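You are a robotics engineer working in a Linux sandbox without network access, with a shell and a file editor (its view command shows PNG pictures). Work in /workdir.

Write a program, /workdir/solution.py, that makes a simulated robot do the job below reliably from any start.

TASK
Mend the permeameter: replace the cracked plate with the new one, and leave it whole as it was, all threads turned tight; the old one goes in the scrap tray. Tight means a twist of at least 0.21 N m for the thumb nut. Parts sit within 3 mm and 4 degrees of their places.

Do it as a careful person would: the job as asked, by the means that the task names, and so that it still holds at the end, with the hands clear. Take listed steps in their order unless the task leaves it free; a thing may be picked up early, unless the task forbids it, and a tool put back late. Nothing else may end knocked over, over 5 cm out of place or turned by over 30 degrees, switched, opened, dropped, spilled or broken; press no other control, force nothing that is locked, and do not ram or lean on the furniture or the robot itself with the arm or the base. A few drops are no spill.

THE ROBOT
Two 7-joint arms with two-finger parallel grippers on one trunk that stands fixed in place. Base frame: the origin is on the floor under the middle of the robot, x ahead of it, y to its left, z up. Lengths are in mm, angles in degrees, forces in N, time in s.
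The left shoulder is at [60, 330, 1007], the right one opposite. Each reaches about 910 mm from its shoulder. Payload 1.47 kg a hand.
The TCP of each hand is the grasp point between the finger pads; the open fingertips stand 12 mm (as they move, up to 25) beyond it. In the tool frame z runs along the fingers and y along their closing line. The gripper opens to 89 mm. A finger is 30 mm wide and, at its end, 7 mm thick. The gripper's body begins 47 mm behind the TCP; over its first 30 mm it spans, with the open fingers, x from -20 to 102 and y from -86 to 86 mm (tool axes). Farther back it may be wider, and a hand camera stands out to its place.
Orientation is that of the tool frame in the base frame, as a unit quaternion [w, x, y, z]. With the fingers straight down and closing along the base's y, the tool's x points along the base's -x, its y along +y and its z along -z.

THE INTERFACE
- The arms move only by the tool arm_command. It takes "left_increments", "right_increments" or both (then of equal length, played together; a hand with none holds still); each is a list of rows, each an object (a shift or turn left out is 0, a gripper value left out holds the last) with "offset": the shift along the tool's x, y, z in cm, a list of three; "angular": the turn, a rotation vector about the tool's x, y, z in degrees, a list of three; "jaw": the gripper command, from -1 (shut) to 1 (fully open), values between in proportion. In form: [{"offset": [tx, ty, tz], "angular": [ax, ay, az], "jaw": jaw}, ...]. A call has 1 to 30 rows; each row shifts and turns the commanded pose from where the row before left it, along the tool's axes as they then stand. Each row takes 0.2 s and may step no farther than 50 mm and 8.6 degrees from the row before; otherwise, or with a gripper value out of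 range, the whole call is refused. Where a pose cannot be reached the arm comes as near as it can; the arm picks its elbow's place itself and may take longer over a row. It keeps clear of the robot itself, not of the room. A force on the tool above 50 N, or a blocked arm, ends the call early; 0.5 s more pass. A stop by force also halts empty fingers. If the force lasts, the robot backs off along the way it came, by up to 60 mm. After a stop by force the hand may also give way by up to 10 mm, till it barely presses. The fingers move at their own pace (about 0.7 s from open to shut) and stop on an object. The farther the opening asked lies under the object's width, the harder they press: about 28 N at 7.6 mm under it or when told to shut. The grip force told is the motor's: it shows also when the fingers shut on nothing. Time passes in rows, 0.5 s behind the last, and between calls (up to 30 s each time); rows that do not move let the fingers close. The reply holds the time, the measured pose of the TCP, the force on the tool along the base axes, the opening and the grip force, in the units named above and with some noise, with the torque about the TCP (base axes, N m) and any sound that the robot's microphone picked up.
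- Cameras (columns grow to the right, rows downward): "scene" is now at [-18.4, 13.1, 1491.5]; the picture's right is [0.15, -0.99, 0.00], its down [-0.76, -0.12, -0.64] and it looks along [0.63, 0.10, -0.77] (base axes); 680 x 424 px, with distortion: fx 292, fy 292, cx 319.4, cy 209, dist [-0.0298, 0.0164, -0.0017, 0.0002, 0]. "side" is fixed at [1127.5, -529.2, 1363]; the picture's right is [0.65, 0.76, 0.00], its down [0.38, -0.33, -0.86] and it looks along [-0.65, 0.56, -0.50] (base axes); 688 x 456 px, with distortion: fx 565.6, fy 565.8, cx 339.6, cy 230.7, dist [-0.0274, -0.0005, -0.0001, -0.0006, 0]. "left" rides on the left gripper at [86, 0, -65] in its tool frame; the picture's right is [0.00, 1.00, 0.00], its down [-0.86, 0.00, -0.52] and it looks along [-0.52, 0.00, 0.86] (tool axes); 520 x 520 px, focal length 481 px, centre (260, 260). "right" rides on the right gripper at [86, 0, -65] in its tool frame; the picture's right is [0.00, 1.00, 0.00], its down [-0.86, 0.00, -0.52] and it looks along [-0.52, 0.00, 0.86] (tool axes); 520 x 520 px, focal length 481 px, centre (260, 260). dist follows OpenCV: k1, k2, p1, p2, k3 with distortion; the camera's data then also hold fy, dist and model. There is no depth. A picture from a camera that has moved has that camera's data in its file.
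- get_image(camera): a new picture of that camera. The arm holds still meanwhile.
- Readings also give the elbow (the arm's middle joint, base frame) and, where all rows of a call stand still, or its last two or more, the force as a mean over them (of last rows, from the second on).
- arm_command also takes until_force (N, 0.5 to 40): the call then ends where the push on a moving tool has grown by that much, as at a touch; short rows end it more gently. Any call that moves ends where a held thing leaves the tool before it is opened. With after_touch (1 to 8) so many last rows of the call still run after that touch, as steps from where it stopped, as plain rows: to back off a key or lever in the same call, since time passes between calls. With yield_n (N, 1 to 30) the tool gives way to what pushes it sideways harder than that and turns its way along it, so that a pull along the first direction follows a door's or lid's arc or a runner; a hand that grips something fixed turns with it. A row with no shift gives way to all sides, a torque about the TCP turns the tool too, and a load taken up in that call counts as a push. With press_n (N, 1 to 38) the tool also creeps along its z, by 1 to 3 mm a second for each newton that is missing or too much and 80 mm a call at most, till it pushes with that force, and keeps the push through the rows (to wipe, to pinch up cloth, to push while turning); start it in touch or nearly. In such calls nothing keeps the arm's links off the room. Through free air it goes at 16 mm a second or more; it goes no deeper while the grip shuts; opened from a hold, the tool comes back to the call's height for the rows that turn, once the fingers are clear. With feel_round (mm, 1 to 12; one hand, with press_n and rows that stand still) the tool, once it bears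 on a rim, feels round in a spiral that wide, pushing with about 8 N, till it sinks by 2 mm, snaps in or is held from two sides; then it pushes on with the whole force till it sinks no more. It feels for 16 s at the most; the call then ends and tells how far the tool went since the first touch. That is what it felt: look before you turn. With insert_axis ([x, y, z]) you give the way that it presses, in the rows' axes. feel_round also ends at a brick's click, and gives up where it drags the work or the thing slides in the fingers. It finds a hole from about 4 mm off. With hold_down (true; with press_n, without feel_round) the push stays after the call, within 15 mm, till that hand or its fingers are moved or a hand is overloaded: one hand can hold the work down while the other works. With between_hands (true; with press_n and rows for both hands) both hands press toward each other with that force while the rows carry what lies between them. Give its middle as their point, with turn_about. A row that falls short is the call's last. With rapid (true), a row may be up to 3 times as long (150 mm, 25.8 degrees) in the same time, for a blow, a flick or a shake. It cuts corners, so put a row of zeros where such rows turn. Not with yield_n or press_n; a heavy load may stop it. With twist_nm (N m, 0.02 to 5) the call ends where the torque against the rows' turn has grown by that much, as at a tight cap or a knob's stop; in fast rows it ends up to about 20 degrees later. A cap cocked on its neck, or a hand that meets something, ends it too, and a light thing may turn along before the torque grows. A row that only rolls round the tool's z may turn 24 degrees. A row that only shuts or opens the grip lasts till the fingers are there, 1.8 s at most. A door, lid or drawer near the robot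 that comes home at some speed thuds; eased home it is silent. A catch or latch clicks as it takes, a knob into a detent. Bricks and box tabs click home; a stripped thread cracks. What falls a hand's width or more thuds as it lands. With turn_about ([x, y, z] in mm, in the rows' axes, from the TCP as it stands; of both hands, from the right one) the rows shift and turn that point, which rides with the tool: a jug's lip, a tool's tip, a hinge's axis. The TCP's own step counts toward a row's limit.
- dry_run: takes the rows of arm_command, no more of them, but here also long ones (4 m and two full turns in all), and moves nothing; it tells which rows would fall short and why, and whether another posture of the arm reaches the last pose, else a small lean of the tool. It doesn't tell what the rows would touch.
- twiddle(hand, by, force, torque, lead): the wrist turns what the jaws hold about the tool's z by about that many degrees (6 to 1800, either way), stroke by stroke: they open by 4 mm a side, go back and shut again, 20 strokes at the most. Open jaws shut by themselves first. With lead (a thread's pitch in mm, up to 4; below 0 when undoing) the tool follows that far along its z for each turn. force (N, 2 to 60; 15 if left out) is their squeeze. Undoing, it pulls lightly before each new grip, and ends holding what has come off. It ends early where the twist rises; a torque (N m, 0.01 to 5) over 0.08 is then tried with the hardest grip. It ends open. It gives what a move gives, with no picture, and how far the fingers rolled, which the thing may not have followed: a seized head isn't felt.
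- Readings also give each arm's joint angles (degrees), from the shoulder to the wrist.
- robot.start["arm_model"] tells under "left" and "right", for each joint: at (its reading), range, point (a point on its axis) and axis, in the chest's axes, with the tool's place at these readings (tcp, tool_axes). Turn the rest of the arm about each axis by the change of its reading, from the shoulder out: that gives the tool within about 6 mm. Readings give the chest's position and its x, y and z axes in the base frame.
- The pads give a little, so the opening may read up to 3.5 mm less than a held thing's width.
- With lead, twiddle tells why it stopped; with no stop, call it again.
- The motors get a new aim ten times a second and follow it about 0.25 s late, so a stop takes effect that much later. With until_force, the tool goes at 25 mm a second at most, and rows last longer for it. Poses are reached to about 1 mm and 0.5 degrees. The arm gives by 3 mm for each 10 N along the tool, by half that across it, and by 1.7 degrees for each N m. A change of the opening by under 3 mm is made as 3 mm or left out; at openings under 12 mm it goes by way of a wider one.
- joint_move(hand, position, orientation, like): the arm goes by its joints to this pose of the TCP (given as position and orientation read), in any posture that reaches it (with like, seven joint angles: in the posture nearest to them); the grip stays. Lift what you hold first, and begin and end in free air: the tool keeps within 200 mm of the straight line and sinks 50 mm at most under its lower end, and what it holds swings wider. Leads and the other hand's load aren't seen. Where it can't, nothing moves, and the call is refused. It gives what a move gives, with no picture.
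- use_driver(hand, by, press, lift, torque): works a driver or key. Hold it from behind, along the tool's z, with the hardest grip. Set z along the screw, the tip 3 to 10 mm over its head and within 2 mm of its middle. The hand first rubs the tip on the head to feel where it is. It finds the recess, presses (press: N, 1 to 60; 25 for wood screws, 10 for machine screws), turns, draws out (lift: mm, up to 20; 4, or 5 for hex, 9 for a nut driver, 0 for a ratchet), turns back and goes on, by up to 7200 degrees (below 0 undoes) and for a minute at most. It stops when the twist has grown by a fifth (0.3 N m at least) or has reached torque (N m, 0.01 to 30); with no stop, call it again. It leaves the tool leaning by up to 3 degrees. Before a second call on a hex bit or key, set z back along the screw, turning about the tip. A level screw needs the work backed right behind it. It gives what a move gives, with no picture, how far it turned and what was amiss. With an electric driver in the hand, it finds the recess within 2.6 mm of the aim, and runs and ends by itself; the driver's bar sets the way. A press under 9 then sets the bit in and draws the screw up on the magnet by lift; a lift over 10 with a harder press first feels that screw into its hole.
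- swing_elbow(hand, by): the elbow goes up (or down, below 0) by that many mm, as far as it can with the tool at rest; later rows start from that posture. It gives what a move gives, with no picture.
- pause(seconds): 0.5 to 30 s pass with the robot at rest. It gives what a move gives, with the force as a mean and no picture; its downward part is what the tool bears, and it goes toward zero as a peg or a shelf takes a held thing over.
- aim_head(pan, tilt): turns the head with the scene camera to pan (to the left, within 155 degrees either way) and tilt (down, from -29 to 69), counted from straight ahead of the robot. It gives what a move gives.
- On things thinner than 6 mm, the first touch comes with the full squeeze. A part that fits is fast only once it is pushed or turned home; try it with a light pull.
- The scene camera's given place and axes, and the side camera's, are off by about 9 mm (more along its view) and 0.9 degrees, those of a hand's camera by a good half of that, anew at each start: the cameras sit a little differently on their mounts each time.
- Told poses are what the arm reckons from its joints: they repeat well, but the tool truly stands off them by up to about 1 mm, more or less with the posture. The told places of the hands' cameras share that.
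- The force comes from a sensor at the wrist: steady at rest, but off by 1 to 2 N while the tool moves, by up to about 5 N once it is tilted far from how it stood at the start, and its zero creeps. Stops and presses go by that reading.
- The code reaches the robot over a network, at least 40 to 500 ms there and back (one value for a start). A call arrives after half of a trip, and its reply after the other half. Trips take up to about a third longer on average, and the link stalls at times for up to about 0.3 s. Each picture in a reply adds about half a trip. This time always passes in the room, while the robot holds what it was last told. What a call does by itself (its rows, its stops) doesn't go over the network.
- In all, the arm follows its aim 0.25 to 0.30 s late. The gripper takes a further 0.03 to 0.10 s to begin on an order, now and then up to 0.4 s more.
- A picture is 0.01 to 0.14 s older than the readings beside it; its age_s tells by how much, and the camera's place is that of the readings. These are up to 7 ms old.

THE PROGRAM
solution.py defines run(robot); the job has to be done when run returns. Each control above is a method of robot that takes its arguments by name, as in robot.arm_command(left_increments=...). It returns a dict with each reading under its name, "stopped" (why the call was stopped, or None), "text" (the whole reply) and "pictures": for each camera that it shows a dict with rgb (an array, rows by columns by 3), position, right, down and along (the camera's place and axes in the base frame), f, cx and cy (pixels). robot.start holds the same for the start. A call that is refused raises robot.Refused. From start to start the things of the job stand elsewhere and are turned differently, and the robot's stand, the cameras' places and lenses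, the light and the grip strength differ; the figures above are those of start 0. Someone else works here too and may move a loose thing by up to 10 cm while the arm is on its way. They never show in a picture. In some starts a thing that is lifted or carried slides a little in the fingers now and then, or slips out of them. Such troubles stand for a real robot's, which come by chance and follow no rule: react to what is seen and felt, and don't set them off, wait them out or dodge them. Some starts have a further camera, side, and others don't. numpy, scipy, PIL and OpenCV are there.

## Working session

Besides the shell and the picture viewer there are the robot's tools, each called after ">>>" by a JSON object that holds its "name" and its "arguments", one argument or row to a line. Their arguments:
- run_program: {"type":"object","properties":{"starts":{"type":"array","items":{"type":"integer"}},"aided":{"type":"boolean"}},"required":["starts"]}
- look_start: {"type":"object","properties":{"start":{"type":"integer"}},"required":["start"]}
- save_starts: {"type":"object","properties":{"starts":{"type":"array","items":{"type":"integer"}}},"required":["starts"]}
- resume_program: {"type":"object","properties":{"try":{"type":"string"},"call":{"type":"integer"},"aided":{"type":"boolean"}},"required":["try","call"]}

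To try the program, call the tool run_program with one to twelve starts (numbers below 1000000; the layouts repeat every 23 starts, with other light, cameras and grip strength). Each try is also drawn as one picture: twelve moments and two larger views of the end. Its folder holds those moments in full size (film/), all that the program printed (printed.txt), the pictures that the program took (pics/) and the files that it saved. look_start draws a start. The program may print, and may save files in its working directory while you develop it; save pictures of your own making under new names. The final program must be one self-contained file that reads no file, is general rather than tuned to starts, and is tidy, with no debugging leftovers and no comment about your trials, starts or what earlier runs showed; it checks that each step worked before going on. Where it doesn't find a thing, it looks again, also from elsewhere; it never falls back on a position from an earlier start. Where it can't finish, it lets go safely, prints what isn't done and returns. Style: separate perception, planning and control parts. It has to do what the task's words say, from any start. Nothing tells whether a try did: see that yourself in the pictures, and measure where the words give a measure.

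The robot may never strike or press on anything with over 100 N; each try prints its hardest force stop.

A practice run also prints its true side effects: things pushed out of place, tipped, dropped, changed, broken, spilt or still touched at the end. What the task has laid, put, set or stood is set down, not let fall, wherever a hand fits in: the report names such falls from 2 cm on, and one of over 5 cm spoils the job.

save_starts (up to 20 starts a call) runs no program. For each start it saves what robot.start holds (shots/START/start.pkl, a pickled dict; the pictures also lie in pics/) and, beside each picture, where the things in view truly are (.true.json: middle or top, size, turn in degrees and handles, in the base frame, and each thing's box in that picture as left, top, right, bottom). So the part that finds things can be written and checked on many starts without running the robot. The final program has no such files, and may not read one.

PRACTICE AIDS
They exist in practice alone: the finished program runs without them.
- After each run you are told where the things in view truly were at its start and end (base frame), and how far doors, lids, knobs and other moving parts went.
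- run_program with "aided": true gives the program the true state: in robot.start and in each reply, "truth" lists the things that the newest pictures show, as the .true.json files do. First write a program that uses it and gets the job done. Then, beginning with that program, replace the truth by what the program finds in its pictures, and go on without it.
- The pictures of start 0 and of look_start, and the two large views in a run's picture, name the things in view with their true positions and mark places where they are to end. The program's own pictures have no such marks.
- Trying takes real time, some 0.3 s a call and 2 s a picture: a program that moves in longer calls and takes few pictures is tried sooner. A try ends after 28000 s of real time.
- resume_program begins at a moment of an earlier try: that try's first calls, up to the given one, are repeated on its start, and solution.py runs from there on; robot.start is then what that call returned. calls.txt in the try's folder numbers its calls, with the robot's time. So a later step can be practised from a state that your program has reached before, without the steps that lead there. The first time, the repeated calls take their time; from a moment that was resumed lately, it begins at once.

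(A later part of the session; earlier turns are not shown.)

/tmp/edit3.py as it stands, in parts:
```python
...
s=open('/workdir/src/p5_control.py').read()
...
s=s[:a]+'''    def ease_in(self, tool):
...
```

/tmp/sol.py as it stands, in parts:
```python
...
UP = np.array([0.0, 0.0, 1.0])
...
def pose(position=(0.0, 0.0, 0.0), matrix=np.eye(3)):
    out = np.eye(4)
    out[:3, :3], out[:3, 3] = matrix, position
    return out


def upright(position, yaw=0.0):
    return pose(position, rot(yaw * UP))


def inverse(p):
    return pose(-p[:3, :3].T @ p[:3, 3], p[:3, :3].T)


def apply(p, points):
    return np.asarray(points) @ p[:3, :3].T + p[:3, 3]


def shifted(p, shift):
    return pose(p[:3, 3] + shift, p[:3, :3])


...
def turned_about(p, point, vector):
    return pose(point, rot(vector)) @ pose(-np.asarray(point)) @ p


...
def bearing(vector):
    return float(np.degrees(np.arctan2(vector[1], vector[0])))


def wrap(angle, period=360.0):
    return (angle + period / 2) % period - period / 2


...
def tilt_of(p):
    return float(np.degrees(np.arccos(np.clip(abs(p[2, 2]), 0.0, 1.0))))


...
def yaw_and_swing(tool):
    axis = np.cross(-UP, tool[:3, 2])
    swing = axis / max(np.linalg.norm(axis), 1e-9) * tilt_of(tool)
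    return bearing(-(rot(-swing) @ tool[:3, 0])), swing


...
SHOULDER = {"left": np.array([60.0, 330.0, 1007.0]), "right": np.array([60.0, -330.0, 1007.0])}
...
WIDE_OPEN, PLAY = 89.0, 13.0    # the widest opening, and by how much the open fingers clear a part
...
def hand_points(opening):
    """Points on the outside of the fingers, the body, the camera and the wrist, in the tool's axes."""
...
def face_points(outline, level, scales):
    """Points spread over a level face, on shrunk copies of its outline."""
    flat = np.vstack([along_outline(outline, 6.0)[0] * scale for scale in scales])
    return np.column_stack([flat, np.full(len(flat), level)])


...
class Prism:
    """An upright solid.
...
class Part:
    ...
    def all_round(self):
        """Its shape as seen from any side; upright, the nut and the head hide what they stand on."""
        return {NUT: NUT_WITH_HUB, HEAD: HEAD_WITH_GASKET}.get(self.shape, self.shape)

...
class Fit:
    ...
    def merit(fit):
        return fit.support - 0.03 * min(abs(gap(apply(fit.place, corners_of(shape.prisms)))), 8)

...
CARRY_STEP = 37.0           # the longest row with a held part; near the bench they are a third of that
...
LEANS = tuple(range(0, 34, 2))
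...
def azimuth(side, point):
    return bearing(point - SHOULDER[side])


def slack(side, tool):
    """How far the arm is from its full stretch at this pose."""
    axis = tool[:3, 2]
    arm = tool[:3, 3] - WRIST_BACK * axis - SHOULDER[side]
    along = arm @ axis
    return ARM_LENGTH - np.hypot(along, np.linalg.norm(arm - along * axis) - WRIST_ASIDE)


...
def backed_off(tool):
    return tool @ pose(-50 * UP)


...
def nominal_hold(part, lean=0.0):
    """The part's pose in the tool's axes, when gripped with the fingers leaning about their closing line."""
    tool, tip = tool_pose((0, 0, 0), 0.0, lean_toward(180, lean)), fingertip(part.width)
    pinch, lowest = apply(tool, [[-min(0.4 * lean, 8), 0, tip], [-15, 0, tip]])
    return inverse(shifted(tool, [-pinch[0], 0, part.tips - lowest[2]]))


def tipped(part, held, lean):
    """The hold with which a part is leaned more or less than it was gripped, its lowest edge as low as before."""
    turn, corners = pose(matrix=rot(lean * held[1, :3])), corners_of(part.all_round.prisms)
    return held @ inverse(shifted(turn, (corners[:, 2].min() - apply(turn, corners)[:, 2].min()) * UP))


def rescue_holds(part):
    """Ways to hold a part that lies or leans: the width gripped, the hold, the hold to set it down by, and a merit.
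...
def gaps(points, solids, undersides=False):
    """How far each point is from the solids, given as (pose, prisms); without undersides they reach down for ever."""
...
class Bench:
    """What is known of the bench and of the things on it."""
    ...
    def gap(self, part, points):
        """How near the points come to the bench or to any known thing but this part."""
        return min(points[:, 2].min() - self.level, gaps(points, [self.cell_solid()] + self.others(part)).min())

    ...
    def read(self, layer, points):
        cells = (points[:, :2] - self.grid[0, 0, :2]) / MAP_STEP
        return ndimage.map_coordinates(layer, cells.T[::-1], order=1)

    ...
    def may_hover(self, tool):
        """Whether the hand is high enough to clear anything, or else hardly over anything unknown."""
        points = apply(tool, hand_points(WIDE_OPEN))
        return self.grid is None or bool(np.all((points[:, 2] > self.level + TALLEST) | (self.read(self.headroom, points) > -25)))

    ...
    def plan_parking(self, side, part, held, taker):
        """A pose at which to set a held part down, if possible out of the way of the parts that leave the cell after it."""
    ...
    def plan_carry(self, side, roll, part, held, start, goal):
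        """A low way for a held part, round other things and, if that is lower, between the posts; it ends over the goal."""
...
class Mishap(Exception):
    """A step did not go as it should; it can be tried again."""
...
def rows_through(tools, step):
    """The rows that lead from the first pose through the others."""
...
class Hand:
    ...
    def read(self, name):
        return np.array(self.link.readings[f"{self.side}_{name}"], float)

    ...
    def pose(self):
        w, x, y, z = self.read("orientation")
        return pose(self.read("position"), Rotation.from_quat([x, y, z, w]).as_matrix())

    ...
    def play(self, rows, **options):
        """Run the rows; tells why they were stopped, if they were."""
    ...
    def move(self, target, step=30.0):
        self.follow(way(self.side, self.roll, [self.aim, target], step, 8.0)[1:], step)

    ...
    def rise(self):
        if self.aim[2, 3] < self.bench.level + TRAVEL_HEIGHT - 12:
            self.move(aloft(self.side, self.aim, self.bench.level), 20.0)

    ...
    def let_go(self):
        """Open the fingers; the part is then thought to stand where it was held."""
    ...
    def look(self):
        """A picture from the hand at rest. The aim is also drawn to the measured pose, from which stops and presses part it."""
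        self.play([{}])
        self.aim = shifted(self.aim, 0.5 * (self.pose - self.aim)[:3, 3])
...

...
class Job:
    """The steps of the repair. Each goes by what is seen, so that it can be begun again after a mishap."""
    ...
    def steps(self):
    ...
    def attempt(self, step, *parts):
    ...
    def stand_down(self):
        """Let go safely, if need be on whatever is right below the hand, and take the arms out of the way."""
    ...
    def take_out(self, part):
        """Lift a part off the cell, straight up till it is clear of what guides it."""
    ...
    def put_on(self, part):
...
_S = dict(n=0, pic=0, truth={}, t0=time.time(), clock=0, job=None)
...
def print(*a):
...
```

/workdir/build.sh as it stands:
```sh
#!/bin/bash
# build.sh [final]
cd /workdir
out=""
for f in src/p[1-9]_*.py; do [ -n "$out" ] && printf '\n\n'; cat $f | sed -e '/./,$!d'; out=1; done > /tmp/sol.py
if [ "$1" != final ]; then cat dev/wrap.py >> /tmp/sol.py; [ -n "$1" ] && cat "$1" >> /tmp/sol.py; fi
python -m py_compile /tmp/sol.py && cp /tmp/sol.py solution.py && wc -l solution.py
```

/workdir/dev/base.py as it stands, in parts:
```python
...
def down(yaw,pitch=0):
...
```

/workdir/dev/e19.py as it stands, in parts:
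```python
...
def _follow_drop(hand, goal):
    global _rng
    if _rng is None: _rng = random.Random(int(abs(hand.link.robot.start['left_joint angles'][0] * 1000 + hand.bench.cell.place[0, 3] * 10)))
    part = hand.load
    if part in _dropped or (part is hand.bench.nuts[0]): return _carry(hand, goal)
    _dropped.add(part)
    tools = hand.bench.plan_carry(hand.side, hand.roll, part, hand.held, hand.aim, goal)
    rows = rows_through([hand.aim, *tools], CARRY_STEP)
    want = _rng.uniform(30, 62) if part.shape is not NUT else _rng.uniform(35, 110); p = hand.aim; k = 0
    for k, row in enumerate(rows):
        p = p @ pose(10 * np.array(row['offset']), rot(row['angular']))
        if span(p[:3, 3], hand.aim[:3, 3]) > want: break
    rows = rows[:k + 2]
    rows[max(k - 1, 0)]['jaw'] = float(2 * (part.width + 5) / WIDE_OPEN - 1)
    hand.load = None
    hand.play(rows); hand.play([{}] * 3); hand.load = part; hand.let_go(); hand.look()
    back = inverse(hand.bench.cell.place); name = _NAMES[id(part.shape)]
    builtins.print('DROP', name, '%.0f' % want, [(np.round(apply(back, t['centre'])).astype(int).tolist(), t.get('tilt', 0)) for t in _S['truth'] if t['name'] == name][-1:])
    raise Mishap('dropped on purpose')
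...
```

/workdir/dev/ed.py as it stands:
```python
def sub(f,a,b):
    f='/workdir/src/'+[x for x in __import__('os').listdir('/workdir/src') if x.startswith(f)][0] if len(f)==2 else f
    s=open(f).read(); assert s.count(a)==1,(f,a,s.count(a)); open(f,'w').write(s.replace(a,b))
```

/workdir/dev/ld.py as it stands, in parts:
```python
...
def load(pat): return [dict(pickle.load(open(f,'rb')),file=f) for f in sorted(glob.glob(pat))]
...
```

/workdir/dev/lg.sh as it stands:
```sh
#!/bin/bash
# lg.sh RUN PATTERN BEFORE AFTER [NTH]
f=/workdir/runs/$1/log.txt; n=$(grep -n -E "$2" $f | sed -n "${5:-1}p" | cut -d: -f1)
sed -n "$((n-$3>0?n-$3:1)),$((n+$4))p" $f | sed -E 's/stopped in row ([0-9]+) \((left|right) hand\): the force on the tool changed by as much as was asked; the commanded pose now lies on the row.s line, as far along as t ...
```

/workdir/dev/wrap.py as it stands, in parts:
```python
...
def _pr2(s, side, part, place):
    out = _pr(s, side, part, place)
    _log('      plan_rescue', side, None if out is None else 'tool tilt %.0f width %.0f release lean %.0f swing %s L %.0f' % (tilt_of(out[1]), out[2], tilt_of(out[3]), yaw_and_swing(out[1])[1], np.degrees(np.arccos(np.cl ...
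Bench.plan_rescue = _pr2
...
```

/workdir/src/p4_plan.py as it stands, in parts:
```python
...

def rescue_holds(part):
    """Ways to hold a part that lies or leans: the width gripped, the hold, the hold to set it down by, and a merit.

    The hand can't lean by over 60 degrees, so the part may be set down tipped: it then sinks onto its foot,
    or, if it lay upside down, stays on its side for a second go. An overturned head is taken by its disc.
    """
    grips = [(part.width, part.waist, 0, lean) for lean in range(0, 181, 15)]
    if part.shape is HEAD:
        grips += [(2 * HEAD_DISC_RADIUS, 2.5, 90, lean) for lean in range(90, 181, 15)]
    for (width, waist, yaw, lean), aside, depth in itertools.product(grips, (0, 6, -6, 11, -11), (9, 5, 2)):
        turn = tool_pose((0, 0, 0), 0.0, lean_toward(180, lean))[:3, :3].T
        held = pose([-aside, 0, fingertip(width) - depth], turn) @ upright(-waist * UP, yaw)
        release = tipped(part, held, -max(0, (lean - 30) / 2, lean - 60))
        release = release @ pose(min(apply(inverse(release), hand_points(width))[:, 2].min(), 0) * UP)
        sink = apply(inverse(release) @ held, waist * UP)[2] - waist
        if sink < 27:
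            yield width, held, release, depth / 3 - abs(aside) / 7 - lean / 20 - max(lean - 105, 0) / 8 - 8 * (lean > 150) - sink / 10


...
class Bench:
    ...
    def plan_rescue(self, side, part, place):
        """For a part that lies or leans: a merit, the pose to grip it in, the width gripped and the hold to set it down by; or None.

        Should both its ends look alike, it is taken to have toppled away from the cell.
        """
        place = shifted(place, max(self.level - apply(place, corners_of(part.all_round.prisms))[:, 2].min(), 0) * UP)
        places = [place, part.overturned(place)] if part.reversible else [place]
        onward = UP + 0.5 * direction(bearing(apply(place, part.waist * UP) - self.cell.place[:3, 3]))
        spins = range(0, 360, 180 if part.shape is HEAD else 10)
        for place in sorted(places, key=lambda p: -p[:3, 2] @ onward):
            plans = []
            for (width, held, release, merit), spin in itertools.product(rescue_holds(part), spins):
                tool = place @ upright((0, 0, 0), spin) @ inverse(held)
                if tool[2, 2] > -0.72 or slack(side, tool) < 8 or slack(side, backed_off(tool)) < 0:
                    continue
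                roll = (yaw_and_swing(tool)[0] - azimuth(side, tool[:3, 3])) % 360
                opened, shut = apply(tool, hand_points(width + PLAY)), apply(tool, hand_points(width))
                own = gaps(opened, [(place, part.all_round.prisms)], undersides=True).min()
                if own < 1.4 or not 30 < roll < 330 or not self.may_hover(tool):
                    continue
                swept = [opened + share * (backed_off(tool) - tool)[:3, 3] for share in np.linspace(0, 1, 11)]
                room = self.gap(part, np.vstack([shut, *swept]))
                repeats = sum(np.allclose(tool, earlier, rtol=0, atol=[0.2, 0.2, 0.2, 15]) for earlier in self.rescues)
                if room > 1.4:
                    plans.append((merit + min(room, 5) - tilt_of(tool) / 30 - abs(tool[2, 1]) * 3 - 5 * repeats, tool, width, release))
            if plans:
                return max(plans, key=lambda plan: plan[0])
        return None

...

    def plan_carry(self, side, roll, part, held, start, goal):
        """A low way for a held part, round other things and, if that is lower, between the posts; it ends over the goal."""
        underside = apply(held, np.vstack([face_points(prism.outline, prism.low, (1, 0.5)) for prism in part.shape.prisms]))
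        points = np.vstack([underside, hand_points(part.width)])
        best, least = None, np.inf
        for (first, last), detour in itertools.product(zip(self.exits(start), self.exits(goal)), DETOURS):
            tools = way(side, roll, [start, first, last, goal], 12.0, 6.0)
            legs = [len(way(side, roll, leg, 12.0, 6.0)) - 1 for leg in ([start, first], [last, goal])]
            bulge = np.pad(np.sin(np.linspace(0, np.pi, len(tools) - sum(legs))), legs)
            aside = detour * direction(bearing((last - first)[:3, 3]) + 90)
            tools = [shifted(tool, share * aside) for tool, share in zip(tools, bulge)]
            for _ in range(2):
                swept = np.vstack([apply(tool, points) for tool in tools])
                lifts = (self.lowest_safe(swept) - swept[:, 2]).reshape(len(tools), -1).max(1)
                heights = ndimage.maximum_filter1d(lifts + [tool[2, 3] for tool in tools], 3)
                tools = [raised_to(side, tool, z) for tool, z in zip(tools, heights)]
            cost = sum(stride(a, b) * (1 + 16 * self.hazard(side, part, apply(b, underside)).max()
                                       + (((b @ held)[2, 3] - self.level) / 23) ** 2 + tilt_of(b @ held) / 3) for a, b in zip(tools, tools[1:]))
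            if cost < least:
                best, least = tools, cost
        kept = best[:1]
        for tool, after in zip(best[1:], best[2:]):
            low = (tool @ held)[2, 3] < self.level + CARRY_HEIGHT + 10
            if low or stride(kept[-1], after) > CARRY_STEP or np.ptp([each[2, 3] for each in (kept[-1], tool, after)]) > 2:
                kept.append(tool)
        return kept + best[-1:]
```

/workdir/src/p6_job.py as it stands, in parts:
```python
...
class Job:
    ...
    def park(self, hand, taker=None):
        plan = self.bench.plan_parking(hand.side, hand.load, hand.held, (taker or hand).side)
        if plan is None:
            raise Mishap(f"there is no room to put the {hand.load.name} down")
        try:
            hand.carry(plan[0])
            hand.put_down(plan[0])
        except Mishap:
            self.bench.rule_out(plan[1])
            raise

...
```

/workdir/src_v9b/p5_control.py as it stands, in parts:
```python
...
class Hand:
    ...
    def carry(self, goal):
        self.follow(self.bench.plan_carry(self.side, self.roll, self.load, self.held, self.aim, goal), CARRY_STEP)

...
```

View /workdir/runs/036_start21/film.png

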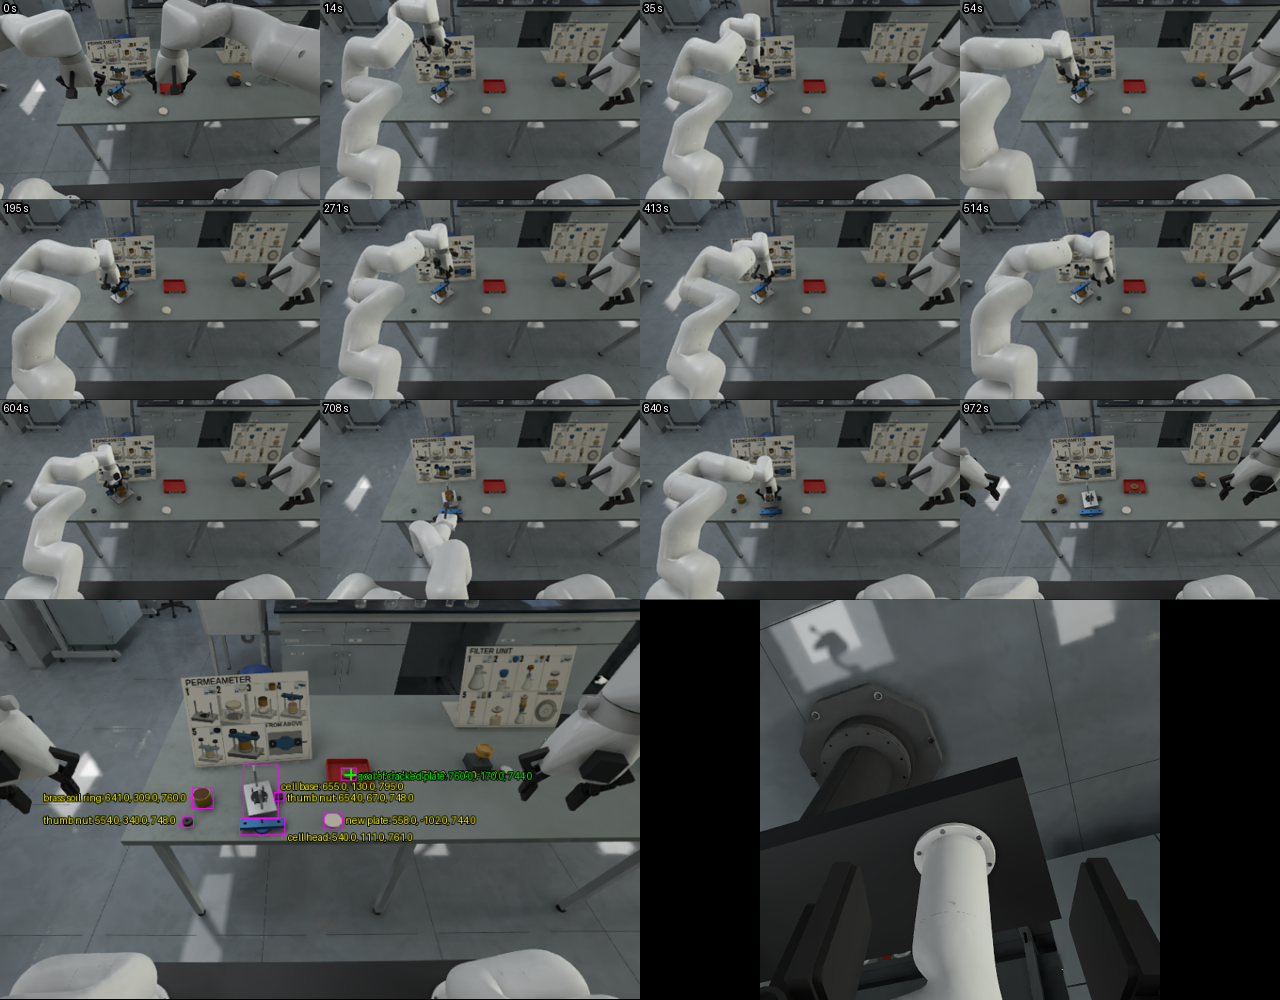

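```bash
cd /workdir; cat > dev/tr.py <<'EOF'
import pickle,glob,sys,numpy as np
run='/workdir/runs/'+sys.argv[1]; names=sys.argv[2:]
last={}
for f in sorted(glob.glob(run+'/p[0-9]*.pkl')):
    t=pickle.load(open(f,'rb'))['truth'] or []
    for n in names:
        cur=[(tuple(int(v) for v in x['centre']),int(x['yaw']),x.get('tilt',0)) for x in t if x['name']==n and 'centre' in x]
        new=[c for c in cur if not any(np.linalg.norm(np.subtract(c[0],o[0]))<4 and abs(c[1]-o[1])<5+360*(n!='cell base') for o in last.get(n,[]))]
        if new: print(f[-8:],n,new); last[n]=(last.get(n,[])+new)[-(3 if n=='thumb nut' else 1):]
EOF
python dev/tr.py 036_start21 'cell base' 'cell head'; python dev/tr.py 036_start14 'thumb nut' 'brass soil ring'; W=190 dev/lg.sh 036_start21 "650s   the head has fallen" 1 22 1
```

```text
p006.pkl cell base [((689, 173, 795), -42, 0)]
p006.pkl cell head [((681, 180, 832), -42, 0)]
p134.pkl cell head [((682, 181, 870), -42, 0)]
p139.pkl cell head [((736, 240, 755), -41, 129)]
p177.pkl cell head [((679, 325, 755), -127, 129)]
p222.pkl cell base [((655, 130, 795), 14, 0)]
p222.pkl cell head [((540, 111, 761), -87, 0)]
p006.pkl thumb nut [((656, 247, 841), -125, 0), ((598, 165, 841), -125, 0)]
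p006.pkl brass soil ring [((627, 206, 791), -125, 0)]
p059.pkl thumb nut [((656, 247, 866), -5, 0)]
p071.pkl thumb nut [((547, 430, 748), 172, 0)]
p097.pkl thumb nut [((599, 165, 865), -34, 0)]
p102.pkl thumb nut [((546, 256, 748), -64, 0)]
p177.pkl brass soil ring [((628, 206, 813), -125, 0)]
p182.pkl thumb nut [((-129, 1063, 15), 52, 90)]
p182.pkl brass soil ring [((547, 257, 767), -124, 90)]
p187.pkl thumb nut [((547, 430, 748), 172, 0)]
p228.pkl brass soil ring [((611, 294, 821), -159, 76)]
p240.pkl brass soil ring [((540, 102, 760), 160, 0)]
 find_fallen #198 (8 pictures, 45 s): cell head at [679.4 323.7 753.9] tilt 128 ERR [ 0.4 -1.3 -1.1] ttilt 129
##### 650s the head has fallen over
 plan_rescue left tool tilt 23 width 58 release lean 60 swing [15.4 17.3 -0. ] L 105 merit -2.2
 plan_rescue right None
199 666s l 6rows p[ 661.5 365.4 1028.8] F[ 0.7 -0.8 0.3] Mz -0.01 w 70.5 g 0 J -26,30,33,-117 [follow<move<lift_clear<unwind]
200 668s l joint_move {'position': [619.9479076844876, 322.3618929200616, 1098.37605360358], 'like': [0.7815086954157123, 25.0, 0.0, 60.0, 0.0, 95.0, -35.63458033516898], 'orientation': [0.0
201 671s l 7rows p[677. 321.4 911. ] F[ 0.8 -0.7 0.3] Mz 0.00 w 70.5 g 0 J 6,56,1,-30 [follow<move<hover<stand_up]
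202 672s l jaw p[676.8 321.4 909.7] F[ 0.9 -1. 0.5] Mz -0.01 w 70.5 g 0 J 6,56,1,-30 [jaws<stand_up<retrieve<recover]
203 677s l 21rows u5.0 p[676. 321.8 826.9] F[ 0.8 -0.9 0.5] Mz -0.01 w 70.5 g 0 J 5,57,2,-28 [feel<approach<stand_up<retrieve]
204 678s l idle p[676.2 321.7 827.3] F[ 0.8 -0.9 0.5] Mz -0.01 w 70.5 g 0 J 5,56,2,-28 [trim<stand_up<retrieve<recover]
205 679s l 1rows p[677.6 321.7 828.5] F[ 0.9 -0.9 0.3] Mz -0.01 w 70.5 g 0 J 5,57,2,-28 [follow<move<trim<stand_up]
206 680s l idle p[677.3 321.7 828.3] F[ 0.9 -1.1 0.1] Mz -0.01 w 70.5 g 0 J 5,57,2,-28 [trim<stand_up<retrieve<recover]
207 680s l 1rows p[678.1 321.8 828. ] F[ 0.8 -0.7 0.4] Mz 0.00 w 70.5 g 0 J 5,58,2,-27 [follow<move<trim<stand_up]
208 681s l idle p[678. 321.8 828.1] F[ 0.8 -0.8 0.1] Mz -0.01 w 70.5 g 0 J 5,57,2,-27 [trim<stand_up<retrieve<recover]
209 684s l 13rows u5.0 p[663.4 334.6 782.7] F[ 1. -0.8 0.2] Mz -0.01 w 70.5 g 0 J 4,55,2,-26 [feel<approach<stand_up<retrieve]
210 685s l jaw p[663.2 334.7 782.5] F[ 0.6 -0.6 0.7] Mz -0.02 w 57.6 g 28 J 4,55,2,-26 [jaws<shut_on<stand_up<retrieve]
211 686s l 1rows u10.0 p[663.2 334.7 782.5] F[ 1. -0.7 1.1] Mz 0.00 w 57.6 g 28 J 4,55,2,-26 [feel<stand_up<retrieve<recover]
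212 690s l 18rows u10.0 p[663.1 335.6 818.2] F[ 0.9 -0.6 -1.6] Mz 0.00 w 57.6 g 28 J 4,52,2,-27 [feel<stand_up<retrieve<recover]
213 698s l 21rows p[538.6 108.6 799.1] F[ 0.5 -1.2 -1.4] Mz 0.16 w 57.6 g 28 J 100,73,-68,82 [follow<carry<park<stand_up]
214 700s l 7rows u5.0 p[538.5 108.9 773.2] F[ 0.4 -1.5 -1.2] Mz 0.18 w 57.6 g 28 J 99,78,-65,84 [feel<touch_down<put_down<park]
215 704s l 30rows u3.5 p[538.6 109.2 762.8] F[ 0.7 -1.3 0.7] Mz 0.18 w 57.6 g 28 J 99,79,-63,84 TOUCH 17 [feel<touch_down<put_down<park]
217 706s l jaw p[538.6 108.1 762.7] F[-0.3 -1.1 -0.7] Mz 0.13 w 70.8 g 0 J 99,79,-63,84 [jaws<let_go<put_down<park]
218 708s l 7rows p[495.1 112.2 787.9] F[ 0.6 -1.4 0.3] Mz 0.16 w 70.8 g 0 J 108,74,-65,83 [follow<move<put_down<park]
```

```bash
cd /workdir; grep -n find_fallen runs/036_start13/log.txt | head -3; cat > /tmp/t.py <<'EOF'
import pickle, sys, collections
exec(open('/workdir/dev/lib.py').read())
for arg in sys.argv[1:]:
    r,n=arg.split(':'); run='/workdir/runs/'+r
    _,name,middle,place=pickle.load(open(run+'/f%s.pkl'%n,'rb'))
    sol,level,cellp=pickle.load(open(run+'/g%s.pkl'%n,'rb'))
    solids=[(p,[Prism(*q) for q in ps]) for p,ps in sol]
    b=Bench();b.level=level;b.grid,b.room,b.headroom,_,_=pickle.load(open(run+'/map.pkl','rb'));b.cell.place=cellp
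    b.gap=lambda p,pts:min(pts[:,2].min()-level,gaps(pts,solids).min())
    part=next(p for p in (*b.stack,*b.loose) if p.name==name)
    for side in SHOULDER:
      seen=set()
      for (width,held,*_),spin in itertools.product(rescue_holds(part),(0,180)):
        tool=place@upright((0,0,0),spin)@inverse(held)
        L=round(np.degrees(np.arccos(np.clip(-tool[:3,2]@place[:3,2],-1,1))))
        if tool[2,2]>-0.72: continue
        opened=apply(tool,hand_points(width+PLAY))
        own=gaps(opened,[(place,part.all_round.prisms)],undersides=True).min()
        if own<1.4 or (width,L) in seen: continue
        seen.add((width,L))
        print(arg,side,width,L,'tilt %.0f slack %.0f roll %.0f room %.1f hover %s'%(tilt_of(tool),slack(side,tool),(yaw_and_swing(tool)[0]-azimuth(side,tool[:3,3]))%360,b.gap(part,opened),b.may_hover(tool)))
EOF
python /tmp/t.py 036_start13:$(grep -o -m1 "find_fallen #[0-9]* .*cell head" runs/036_start13/log.txt | grep -o "#[0-9]*" | tr -d '#') 035_start22:166; grep -E "#####|find_fallen" runs/036_start58/log.txt | sed -n 5,14p | cut -c1-220;  grep -E "#####|find_fallen|find #.*thumb nut at" runs/036_start17/log.txt | sed -n 5,40p | cut -c1-160
```

```text
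158:      find_fallen #127 (8 pictures, 22 s): thumb nut at [723.   86.7 747.1] tilt 0 ERR [ 0.   0.7 -0.9] ttilt 0
212:      find_fallen #172 (8 pictures, 58 s): cell head at [538.1 208.4 754.8] tilt 128 ERR [ 0.1  0.4 -0.2] ttilt 129
249:      find_fallen #202 (8 pictures, 27 s): cell head at [538.  208.5 754.9] tilt 128 ERR [-0.   0.5 -0.1] ttilt 129
036_start13:172 left 58.0 90 tilt 38 slack 337 roll 344 room 16.0 hover True
036_start13:172 left 58.0 105 tilt 23 slack 296 roll 344 room 13.0 hover True
036_start13:172 left 58.0 120 tilt 8 slack 239 roll 344 room 9.9 hover True
036_start13:172 left 58.0 135 tilt 7 slack 177 roll 343 room 10.6 hover True
036_start13:172 left 58.0 150 tilt 22 slack 110 roll 343 room 10.8 hover True
036_start13:172 right 58.0 90 tilt 38 slack 7 roll 282 room 16.0 hover True
036_start13:172 right 58.0 105 tilt 23 slack 5 roll 282 room 13.0 hover True
036_start13:172 right 58.0 120 tilt 8 slack -3 roll 282 room 9.9 hover True
036_start13:172 right 58.0 135 tilt 7 slack -16 roll 282 room 10.6 hover True
036_start13:172 right 58.0 150 tilt 22 slack -34 roll 282 room 10.8 hover True
035_start22:166 left 58.0 90 tilt 38 slack 47 roll 40 room -14.6 hover True
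035_start22:166 left 58.0 105 tilt 23 slack 11 roll 40 room -11.8 hover True
035_start22:166 left 58.0 120 tilt 8 slack -34 roll 40 room 12.9 hover False
035_start22:166 left 58.0 135 tilt 7 slack -83 roll 40 room 24.3 hover False
035_start22:166 left 58.0 150 tilt 22 slack -138 roll 40 room 16.1 hover False
035_start22:166 right 58.0 90 tilt 38 slack -97 roll 356 room -14.6 hover True
035_start22:166 right 58.0 105 tilt 23 slack -144 roll 357 room -11.8 hover True
035_start22:166 right 58.0 120 tilt 8 slack -204 roll 357 room 12.9 hover False
035_start22:166 right 58.0 135 tilt 7 slack -268 roll 357 room 24.3 hover False
035_start22:166 right 58.0 150 tilt 22 slack -338 roll 358 room 16.1 hover False
##### 536s   dropped on purpose
      find_fallen #130 (8 pictures, 41 s): thumb nut NONE truth [] middle [577.9 200.7 739.1]
      find_fallen #152 (6 pictures, 27 s): thumb nut NONE truth [] middle [645.   60.  739.1]
      find_fallen #172 (6 pictures, 25 s): thumb nut at [540.2 417.2 747.4] tilt 179
##### 687s   the thumb nut has fallen over
      find_fallen #220 (8 pictures, 36 s): thumb nut at [575.5  88.9 754.3] tilt 90 ERR [ 0.5  0.9 -0.7] ttilt 90
##### 798s   the thumb nut has fallen over
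      find_fallen #263 (8 pictures, 11 s): thumb nut at [567.2  94.1 746.9] tilt 0 ERR [ 0.2  1.1 -1.1] ttilt 0
##### 896s take off the head
##### 938s   dropped on purpose
##### 479s   dropped on purpose
      find_fallen #113 (8 pictures, 33 s): thumb nut NONE truth [([689.0, 26.0, 748.0], 0), ([-271.0, 424.0, 15.0], 90)] middle [568.7 155.7 741.1]
      find_fallen #135 (6 pictures, 73 s): thumb nut NONE truth [([689.0, 26.0, 748.0], 0), ([-271.0, 424.0, 15.0], 90)] middle [690.   40.  741.1]
      find_fallen #157 (6 pictures, 57 s): thumb nut NONE truth [([689.0, 26.0, 748.0], 0), ([-271.0, 424.0, 15.0], 90)] middle [685.   45.  741.1]
      find_fallen #179 (6 pictures, 13 s): thumb nut NONE truth [([689.0, 26.0, 748.0], 0), ([-271.0, 424.0, 15.0], 90)] middle [690.   35.  741.1]
      find_fallen #202 (6 pictures, 30 s): thumb nut NONE truth [([689.0, 26.0, 748.0], 0), ([-271.0, 424.0, 15.0], 90)] middle [692.8  24.7 741.1]
      find_fallen #222 (6 pictures, 35 s): thumb nut NONE truth [([689.0, 26.0, 748.0], 0), ([-271.0, 424.0, 15.0], 90)] middle [674.8 105.7 741.1]
      find_fallen #245 (6 pictures, 3 s): thumb nut NONE truth [([689.0, 26.0, 748.0], 0), ([-271.0, 424.0, 15.0], 90)] middle [716.1 233.9 741.1]
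      find_fallen #268 (6 pictures, 8 s): thumb nut NONE truth [([689.0, 26.0, 748.0], 0), ([-271.0, 424.0, 15.0], 90)] middle [688.6  15.4 741.1]
      find_fallen #293 (6 pictures, 7 s): thumb nut NONE truth [([689.0, 26.0, 748.0], 0), ([-271.0, 424.0, 15.0], 90)] middle [683.8  19.3 741.1]
      find_fallen #313 (6 pictures, 14 s): thumb nut NONE truth [([689.0, 26.0, 748.0], 0), ([-271.0, 424.0, 15.0], 90)] middle [626.8 109.3 741.1]
      find_fallen #333 (6 pictures, 13 s): thumb nut NONE truth [([689.0, 26.0, 748.0], 0), ([-271.0, 424.0, 15.0], 90)] middle [671.8 100.3 741.1]
      find_fallen #361 (6 pictures, 7 s): thumb nut NONE truth [([689.0, 26.0, 748.0], 0), ([-271.0, 424.0, 15.0], 90)] middle [679.6  22.6 741.1]
##### 1031s   the thumb nut is nowhere to be seen
      find_fallen #391 (8 pictures, 13 s): thumb nut NONE truth [([689.0, 26.0, 748.0], 0), ([-271.0, 424.0, 15.0], 90)] middle [568.7 155.7 741.1]
      find_fallen #413 (6 pictures, 15 s): thumb nut NONE truth [([689.0, 26.0, 748.0], 0), ([-271.0, 424.0, 15.0], 90)] middle [690.   40.  741.1]
      find_fallen #435 (6 pictures, 15 s): thumb nut NONE truth [([689.0, 26.0, 748.0], 0), ([-271.0, 424.0, 15.0], 90)] middle [680.   45.  741.1]
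      find_fallen #457 (6 pictures, 10 s): thumb nut NONE truth [([689.0, 26.0, 748.0], 0), ([-271.0, 424.0, 15.0], 90)] middle [690.   35.  741.1]
      find_fallen #480 (6 pictures, 7 s): thumb nut NONE truth [([689.0, 26.0, 748.0], 0), ([-271.0, 424.0, 15.0], 90)] middle [692.8  24.7 741.1]
      find_fallen #500 (6 pictures, 13 s): thumb nut NONE truth [([689.0, 26.0, 748.0], 0), ([-271.0, 424.0, 15.0], 90)] middle [674.8 105.7 741.1]
      find_fallen #523 (6 pictures, 3 s): thumb nut NONE truth [([689.0, 26.0, 748.0], 0), ([-271.0, 424.0, 15.0], 90)] middle [716.1 236.9 741.1]
      find_fallen #546 (6 pictures, 7 s): thumb nut NONE truth [([689.0, 26.0, 748.0], 0), ([-271.0, 424.0, 15.0], 90)] middle [688.6  15.4 741.1]
      find_fallen #571 (6 pictures, 7 s): thumb nut NONE truth [([689.0, 26.0, 748.0], 0), ([-271.0, 424.0, 15.0], 90)] middle [683.8  19.3 741.1]
      find_fallen #591 (6 pictures, 12 s): thumb nut NONE truth [([689.0, 26.0, 748.0], 0), ([-271.0, 424.0, 15.0], 90)] middle [671.8 100.3 741.1]
      find_fallen #611 (6 pictures, 15 s): thumb nut NONE truth [([689.0, 26.0, 748.0], 0), ([-271.0, 424.0, 15.0], 90)] middle [626.8 106.3 741.1]
      find_fallen #639 (6 pictures, 6 s): thumb nut NONE truth [([689.0, 26.0, 748.0], 0), ([-271.0, 424.0, 15.0], 90)] middle [679.6  22.6 741.1]
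##### 1575s   the thumb nut is nowhere to be seen
      find_fallen #669 (8 pictures, 7 s): thumb nut NONE truth [([689.0, 26.0, 748.0], 0), ([-271.0, 424.0, 15.0], 90)] middle [568.7 155.7 741.1]
      find_fallen #691 (6 pictures, 11 s): thumb nut NONE truth [([689.0, 26.0, 748.0], 0), ([-271.0, 424.0, 15.0], 90)] middle [690.   40.  741.1]
      find_fallen #713 (6 pictures, 11 s): thumb nut NONE truth [([689.0, 26.0, 748.0], 0), ([-271.0, 424.0, 15.0], 90)] middle [680.   45.  741.1]
      find #701: thumb nut at [687.2 -72.4 741.1] yaw 18.3 tilt 0.0 sup 0.63/30 pur 1.00  ERR [ -1.8 -98.4] z 1.1 
##### 1707s take off the head
##### 1743s   dropped on purpose
##### 1781s take off the soil ring
##### 1803s   dropped on purpose
      find_fallen #794 (8 pictures, 2 s): brass soil ring at [532.3 229.5 760.8] tilt 0 ERR [ 0.3 -0.5  0.8] ttilt 0
```

```bash
cd /workdir; cat > /tmp/e.py <<'EOF'
exec(open('/workdir/dev/ed.py').read())
sub('p4', '''def rescue_holds(part):
    """Ways to hold a part that lies or leans: the width gripped, the hold, the hold to set it down by, and a merit.

    The hand can't lean by over 60 degrees, so the part may be set down tipped: it then sinks onto its foot,
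    or, if it lay upside down, stays on its side for a second go. An overturned head is taken by its disc.
    """
''', '''def release_hold(part, held, width):
    """The hold by which to plan setting a part down.

    The hand can't lean by over 60 degrees, so the part may be set down tipped: it then sinks onto its foot,
    or, if it lay upside down, stays on its side for a second go.
    """
    lean = 90 + bearing([held[0, 2], held[2, 2]])
    release = tipped(part, held, -max(0, (lean - LEANS[-1]) / 2, lean - 60))
    return release @ pose(min(apply(inverse(release), hand_points(width))[:, 2].min(), 0) * UP)


def rescue_holds(part):
    """Ways to hold a part that lies or leans: the width gripped, the hold and a merit. An overturned head is taken by its disc."""
''')
sub('p4', '''        release = tipped(part, held, -max(0, (lean - 30) / 2, lean - 60))
        release = release @ pose(min(apply(inverse(release), hand_points(width))[:, 2].min(), 0) * UP)
        sink = apply(inverse(release) @ held, waist * UP)[2] - waist
''', '''        sink = apply(inverse(release_hold(part, held, width)) @ held, waist * UP)[2] - waist
''')
sub('p4', "yield width, held, release, depth", "yield width, held, depth")
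sub('p4', "a merit, the pose to grip it in, the width gripped and the hold to set it down by; or None.", "a merit, the pose to grip it in, the width gripped and the hold; or None.")
sub('p4', "for (width, held, release, merit), spin", "for (width, held, merit), spin")
sub('p4', '''                if tool[2, 2] > -0.72 or slack(side, tool) < 8 or slack(side, backed_off(tool)) < 0:
                    continue
                roll = (yaw_and_swing(tool)[0] - azimuth(side, tool[:3, 3])) % 360
''', '''                wrist = abs(wrap(yaw_and_swing(tool)[0] - azimuth(side, tool[:3, 3]) - 180)) + 0.7 * tilt_of(tool)
                if tool[2, 2] > -0.72 or wrist > 170 or slack(side, tool) < 6 or slack(side, backed_off(tool)) < 0:
                    continue
''')
sub('p4', "if own < 1.4 or not 30 < roll < 330 or not self.may_hover(tool):", "if own < 1.4 or not self.may_hover(tool):")
sub('p4', '''                if room > 1.4:
                    plans.append((merit + min(room, 5) - tilt_of(tool) / 30 - abs(tool[2, 1]) * 3 - 5 * repeats, tool, width, release))
''', '''                strain = tilt_of(tool) / 30 + 3 * abs(tool[2, 1]) + max(wrist - 130, 0) / 15
                if room > 1.4:
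                    plans.append((merit + min(room, 5) - strain - 5 * repeats, tool, width, held))
''')
sub('p4', '''        underside = apply(held, np.vstack([face_points(prism.outline, prism.low, (1, 0.5)) for prism in part.shape.prisms]))
        points = np.vstack([underside, hand_points(part.width)])
''', '''        faces = [face_points(prism.outline, level, (1, 0.5)) for prism in part.shape.prisms for level in (prism.low, prism.high)]
        outside = apply(held, np.vstack(faces))
        points = np.vstack([outside, hand_points(width)])
''')
sub('p4', "apply(b, underside)", "apply(b, outside)")
sub('p4', "def plan_carry(self, side, roll, part, held, start, goal):", "def plan_carry(self, side, roll, part, held, width, start, goal):")
sub('p5', "self.load, self.held, self.aim, goal), CARRY_STEP)", "self.load, self.held, self.width, self.aim, goal), CARRY_STEP)")
sub('p6', "plan = self.bench.plan_parking(hand.side, hand.load, hand.held, (taker or hand).side)", "plan = self.bench.plan_parking(hand.side, hand.load, release_hold(hand.load, hand.held, hand.width), (taker or hand).side)")
sub('/workdir/dev/e19.py', "part, hand.held, hand.aim, goal)", "part, hand.held, hand.width, hand.aim, goal)")
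sub('/workdir/dev/wrap.py', "tilt_of(out[3]), yaw", "tilt_of(release_hold(part, out[3], out[2])), yaw")
EOF
python /tmp/e.py; grep -n "plan_carry" dev/*.py | cut -c1-140; cat > /tmp/t.py <<'EOF'
exec(open('/workdir/dev/lib.py').read())
b=Bench()
for part in (b.head,b.ring,b.old_plate,b.nuts[0]):
    for lean in (0,10,32):
        h=nominal_hold(part,lean); print(part.name,lean,np.abs(release_hold(part,h,part.width)-h).max().round(3), round(90+bearing([h[0,2],h[2,2]])))
    print(len(list(rescue_holds(part))), sorted({(round(90+bearing([h[0,2],h[2,2]])),round(tilt_of(release_hold(part,h,w)))) for w,h,m in rescue_holds(part)}))
EOF
python /tmp/t.py;  python dev/g2.py 036_start13:172 036_start14:211 036_start21:198 035_start14:165 035_start17:216 035_start21:117 035_start21:163 035_start13:160 035_start12:161
```

```text
dev/e18.py:9:    tools = hand.bench.plan_carry(hand.side, hand.roll, part, hand.held, hand.aim, goal)
dev/e19.py:12:    tools = hand.bench.plan_carry(hand.side, hand.roll, part, hand.held, hand.width, hand.aim, goal)
dev/simplan.py:21:        tools=b.plan_carry(s,roll,part,held,a,g);P=np.array([(t@held)[:3,3] for t in tools])
head 0 0.0 0
head 10 0.0 10
head 32 0.0 32
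195 [(0, 0), (15, 15), (30, 30), (45, 39), (60, 46), (75, 54), (90, 60), (105, 60), (120, 60), (135, 60), (150, 60), (180, 60)]
soil ring 0 0.0 0
soil ring 10 0.0 10
soil ring 32 0.0 32
195 [(0, 0), (15, 15), (30, 30), (45, 39), (60, 46), (75, 54), (90, 60), (105, 60), (120, 60), (135, 60), (150, 60), (165, 60), (180, 60)]
cracked plate 0 0.0 0
cracked plate 10 0.0 10
cracked plate 32 0.0 32
195 [(0, 0), (15, 15), (30, 30), (45, 39), (60, 46), (75, 54), (90, 60), (105, 60), (120, 60), (135, 60), (150, 60), (165, 60), (180, 60)]
thumb nut 0 0.0 0
thumb nut 10 0.0 10
thumb nut 32 0.0 32
195 [(0, 0), (15, 15), (30, 30), (45, 39), (60, 46), (75, 54), (90, 60), (105, 60), (120, 60), (135, 60), (150, 60), (165, 60), (180, 60)]
036_start13:172 head tilt 128 [552.4 200.2 767.8] low -0.8
    left tilt 8 L 120 w 58 aside -11.1 depth 8.2 slack 239 (np.float64(-6.914073664747878),)
    right tilt 38 L 90 w 58 aside -11.5 depth 8.4 slack 7 (np.float64(-1.9028619443175356),)
036_start14:211 soil ring tilt 90 [563.6 246.1 766.9] low 0.4
    left tilt 0 L 90 w 54 aside 0.0 depth 9.0 slack 232 (np.float64(0.7697947115277253),)
    right tilt 18 L 75 w 54 aside 0.0 depth 9.0 slack 8 (np.float64(2.2775839537717433),)
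036_start21:198 head tilt 128 [665.9 333.3 766.9] low -0.6
    left tilt 23 L 105 w 58 aside -11.3 depth 8.4 slack 42 (np.float64(-2.155460179225245),)
    right None
035_start14:165 head tilt 154 [682.9 187.1 778.9] low 0.3
    left tilt 13 L 150 w 58 aside -6.0 depth 5.0 slack 74 (np.float64(-10.998936496356672),)
    right None
035_start17:216 head tilt 155 [608.  178.1 780.3] low 0.1
    left tilt 25 L 180 w 58 aside -6.0 depth 9.0 slack 50 (np.float64(-23.148861705288976),)
    right tilt 37 L 120 w 58 aside -11.0 depth 5.0 slack 60 (np.float64(-7.481522041340273),)
035_start21:117 thumb nut tilt 90 [661.1 104.1 752.9] low -1.5
    left tilt 21 L 90 w 31 aside 0.0 depth 0.6 slack 118 (np.float64(-1.4163927419679512),)
    right tilt 21 L 90 w 31 aside 0.0 depth 0.6 slack 73 (np.float64(-1.4163927419679512),)
035_start21:163 thumb nut tilt 178 [518.8 132.8 754.6] low -0.7
    left tilt 32 L 150 w 31 aside -11.4 depth 1.4 slack 81 (np.float64(-14.465697192353034),)
    right tilt 28 L 150 w 31 aside -11.3 depth 1.4 slack 97 (np.float64(-14.170143694760833),)
035_start13:160 thumb nut tilt 178 [672.4 429.5 755.9] low -0.5
    left tilt 29 L 150 w 31 aside -11.2 depth 1.6 slack 150 (np.float64(-15.611135380255655),)
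    right None
035_start12:161 head tilt 13 [650.8 212.7 831.2] low 85.8
    left tilt 13 L 0 w 32 aside -0.0 depth 5.0 slack 170 (np.float64(5.768549492598169),)
    right tilt 26 L 15 w 32 aside 6.0 depth 2.0 slack 27 (np.float64(2.7347483321621646),)
```

```bash
cd /workdir; sed -i 's/b.plan_carry(s,roll,part,held,a,g)/b.plan_carry(s,roll,part,held,part.width,a,g)/' dev/simplan.py; cat > dev/e21.py <<'EOF'

# cocked head / overturned parts experiment
import random
def _job_run(robot):
    job = _S['job'] = Job(robot); b = job.bench
    for what, step, parts in job.steps()[:4]:
        print(what)
        if not job.attempt(step, *parts): print('Not done', what); return
    rng = random.Random(int(b.cell.place[0, 3] * 100)); hand = job.main
    for k in range(5):
        state = dict(first=True)
        def step(part):
            if state.pop('first', None):
                job.take_out(part)
                if k < 3:
                    hole = apply(b.cell.place, [rng.choice((-50, 50)), 0, 0])
                    hand.move(shifted(turned_about(hand.aim, hole, rng.choice((-1, 1)) * rng.uniform(2, 5) * UP), -rng.uniform(2, 6) * UP), 3.0)
                    hand.let_go(); hand.rise()
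                else:
                    hand.load = None
                    goal = shifted(hand.aim, rng.choice((-1, 1)) * 110 * b.cell.place[:3, 1])
                    rows = rows_through([hand.aim, goal], 22); rows[rng.choice((1, 2))]['jaw'] = float(2 * (part.width + 5) / WIDE_OPEN - 1)
                    hand.play(rows); hand.play([{}] * 3); hand.load = part; hand.let_go()
                hand.look(); back = inverse(b.cell.place)
                builtins.print('DROP', [(np.round(apply(back, t['centre'])).astype(int).tolist(), t.get('tilt', 0)) for t in _S['truth'] if t['name'] == 'cell head'])
                raise Mishap('dropped on purpose')
            job.put_on(part)
        if not job.attempt(step, b.head): print('Not done', k); break
    job.stand_down()
    builtins.print('tilts', [(t['name'][:5], t['tilt']) for t in _S['truth'] if t.get('tilt')])
_run = _job_run
EOF
./build.sh dev/e21.py
```

```text
2027 solution.py
```

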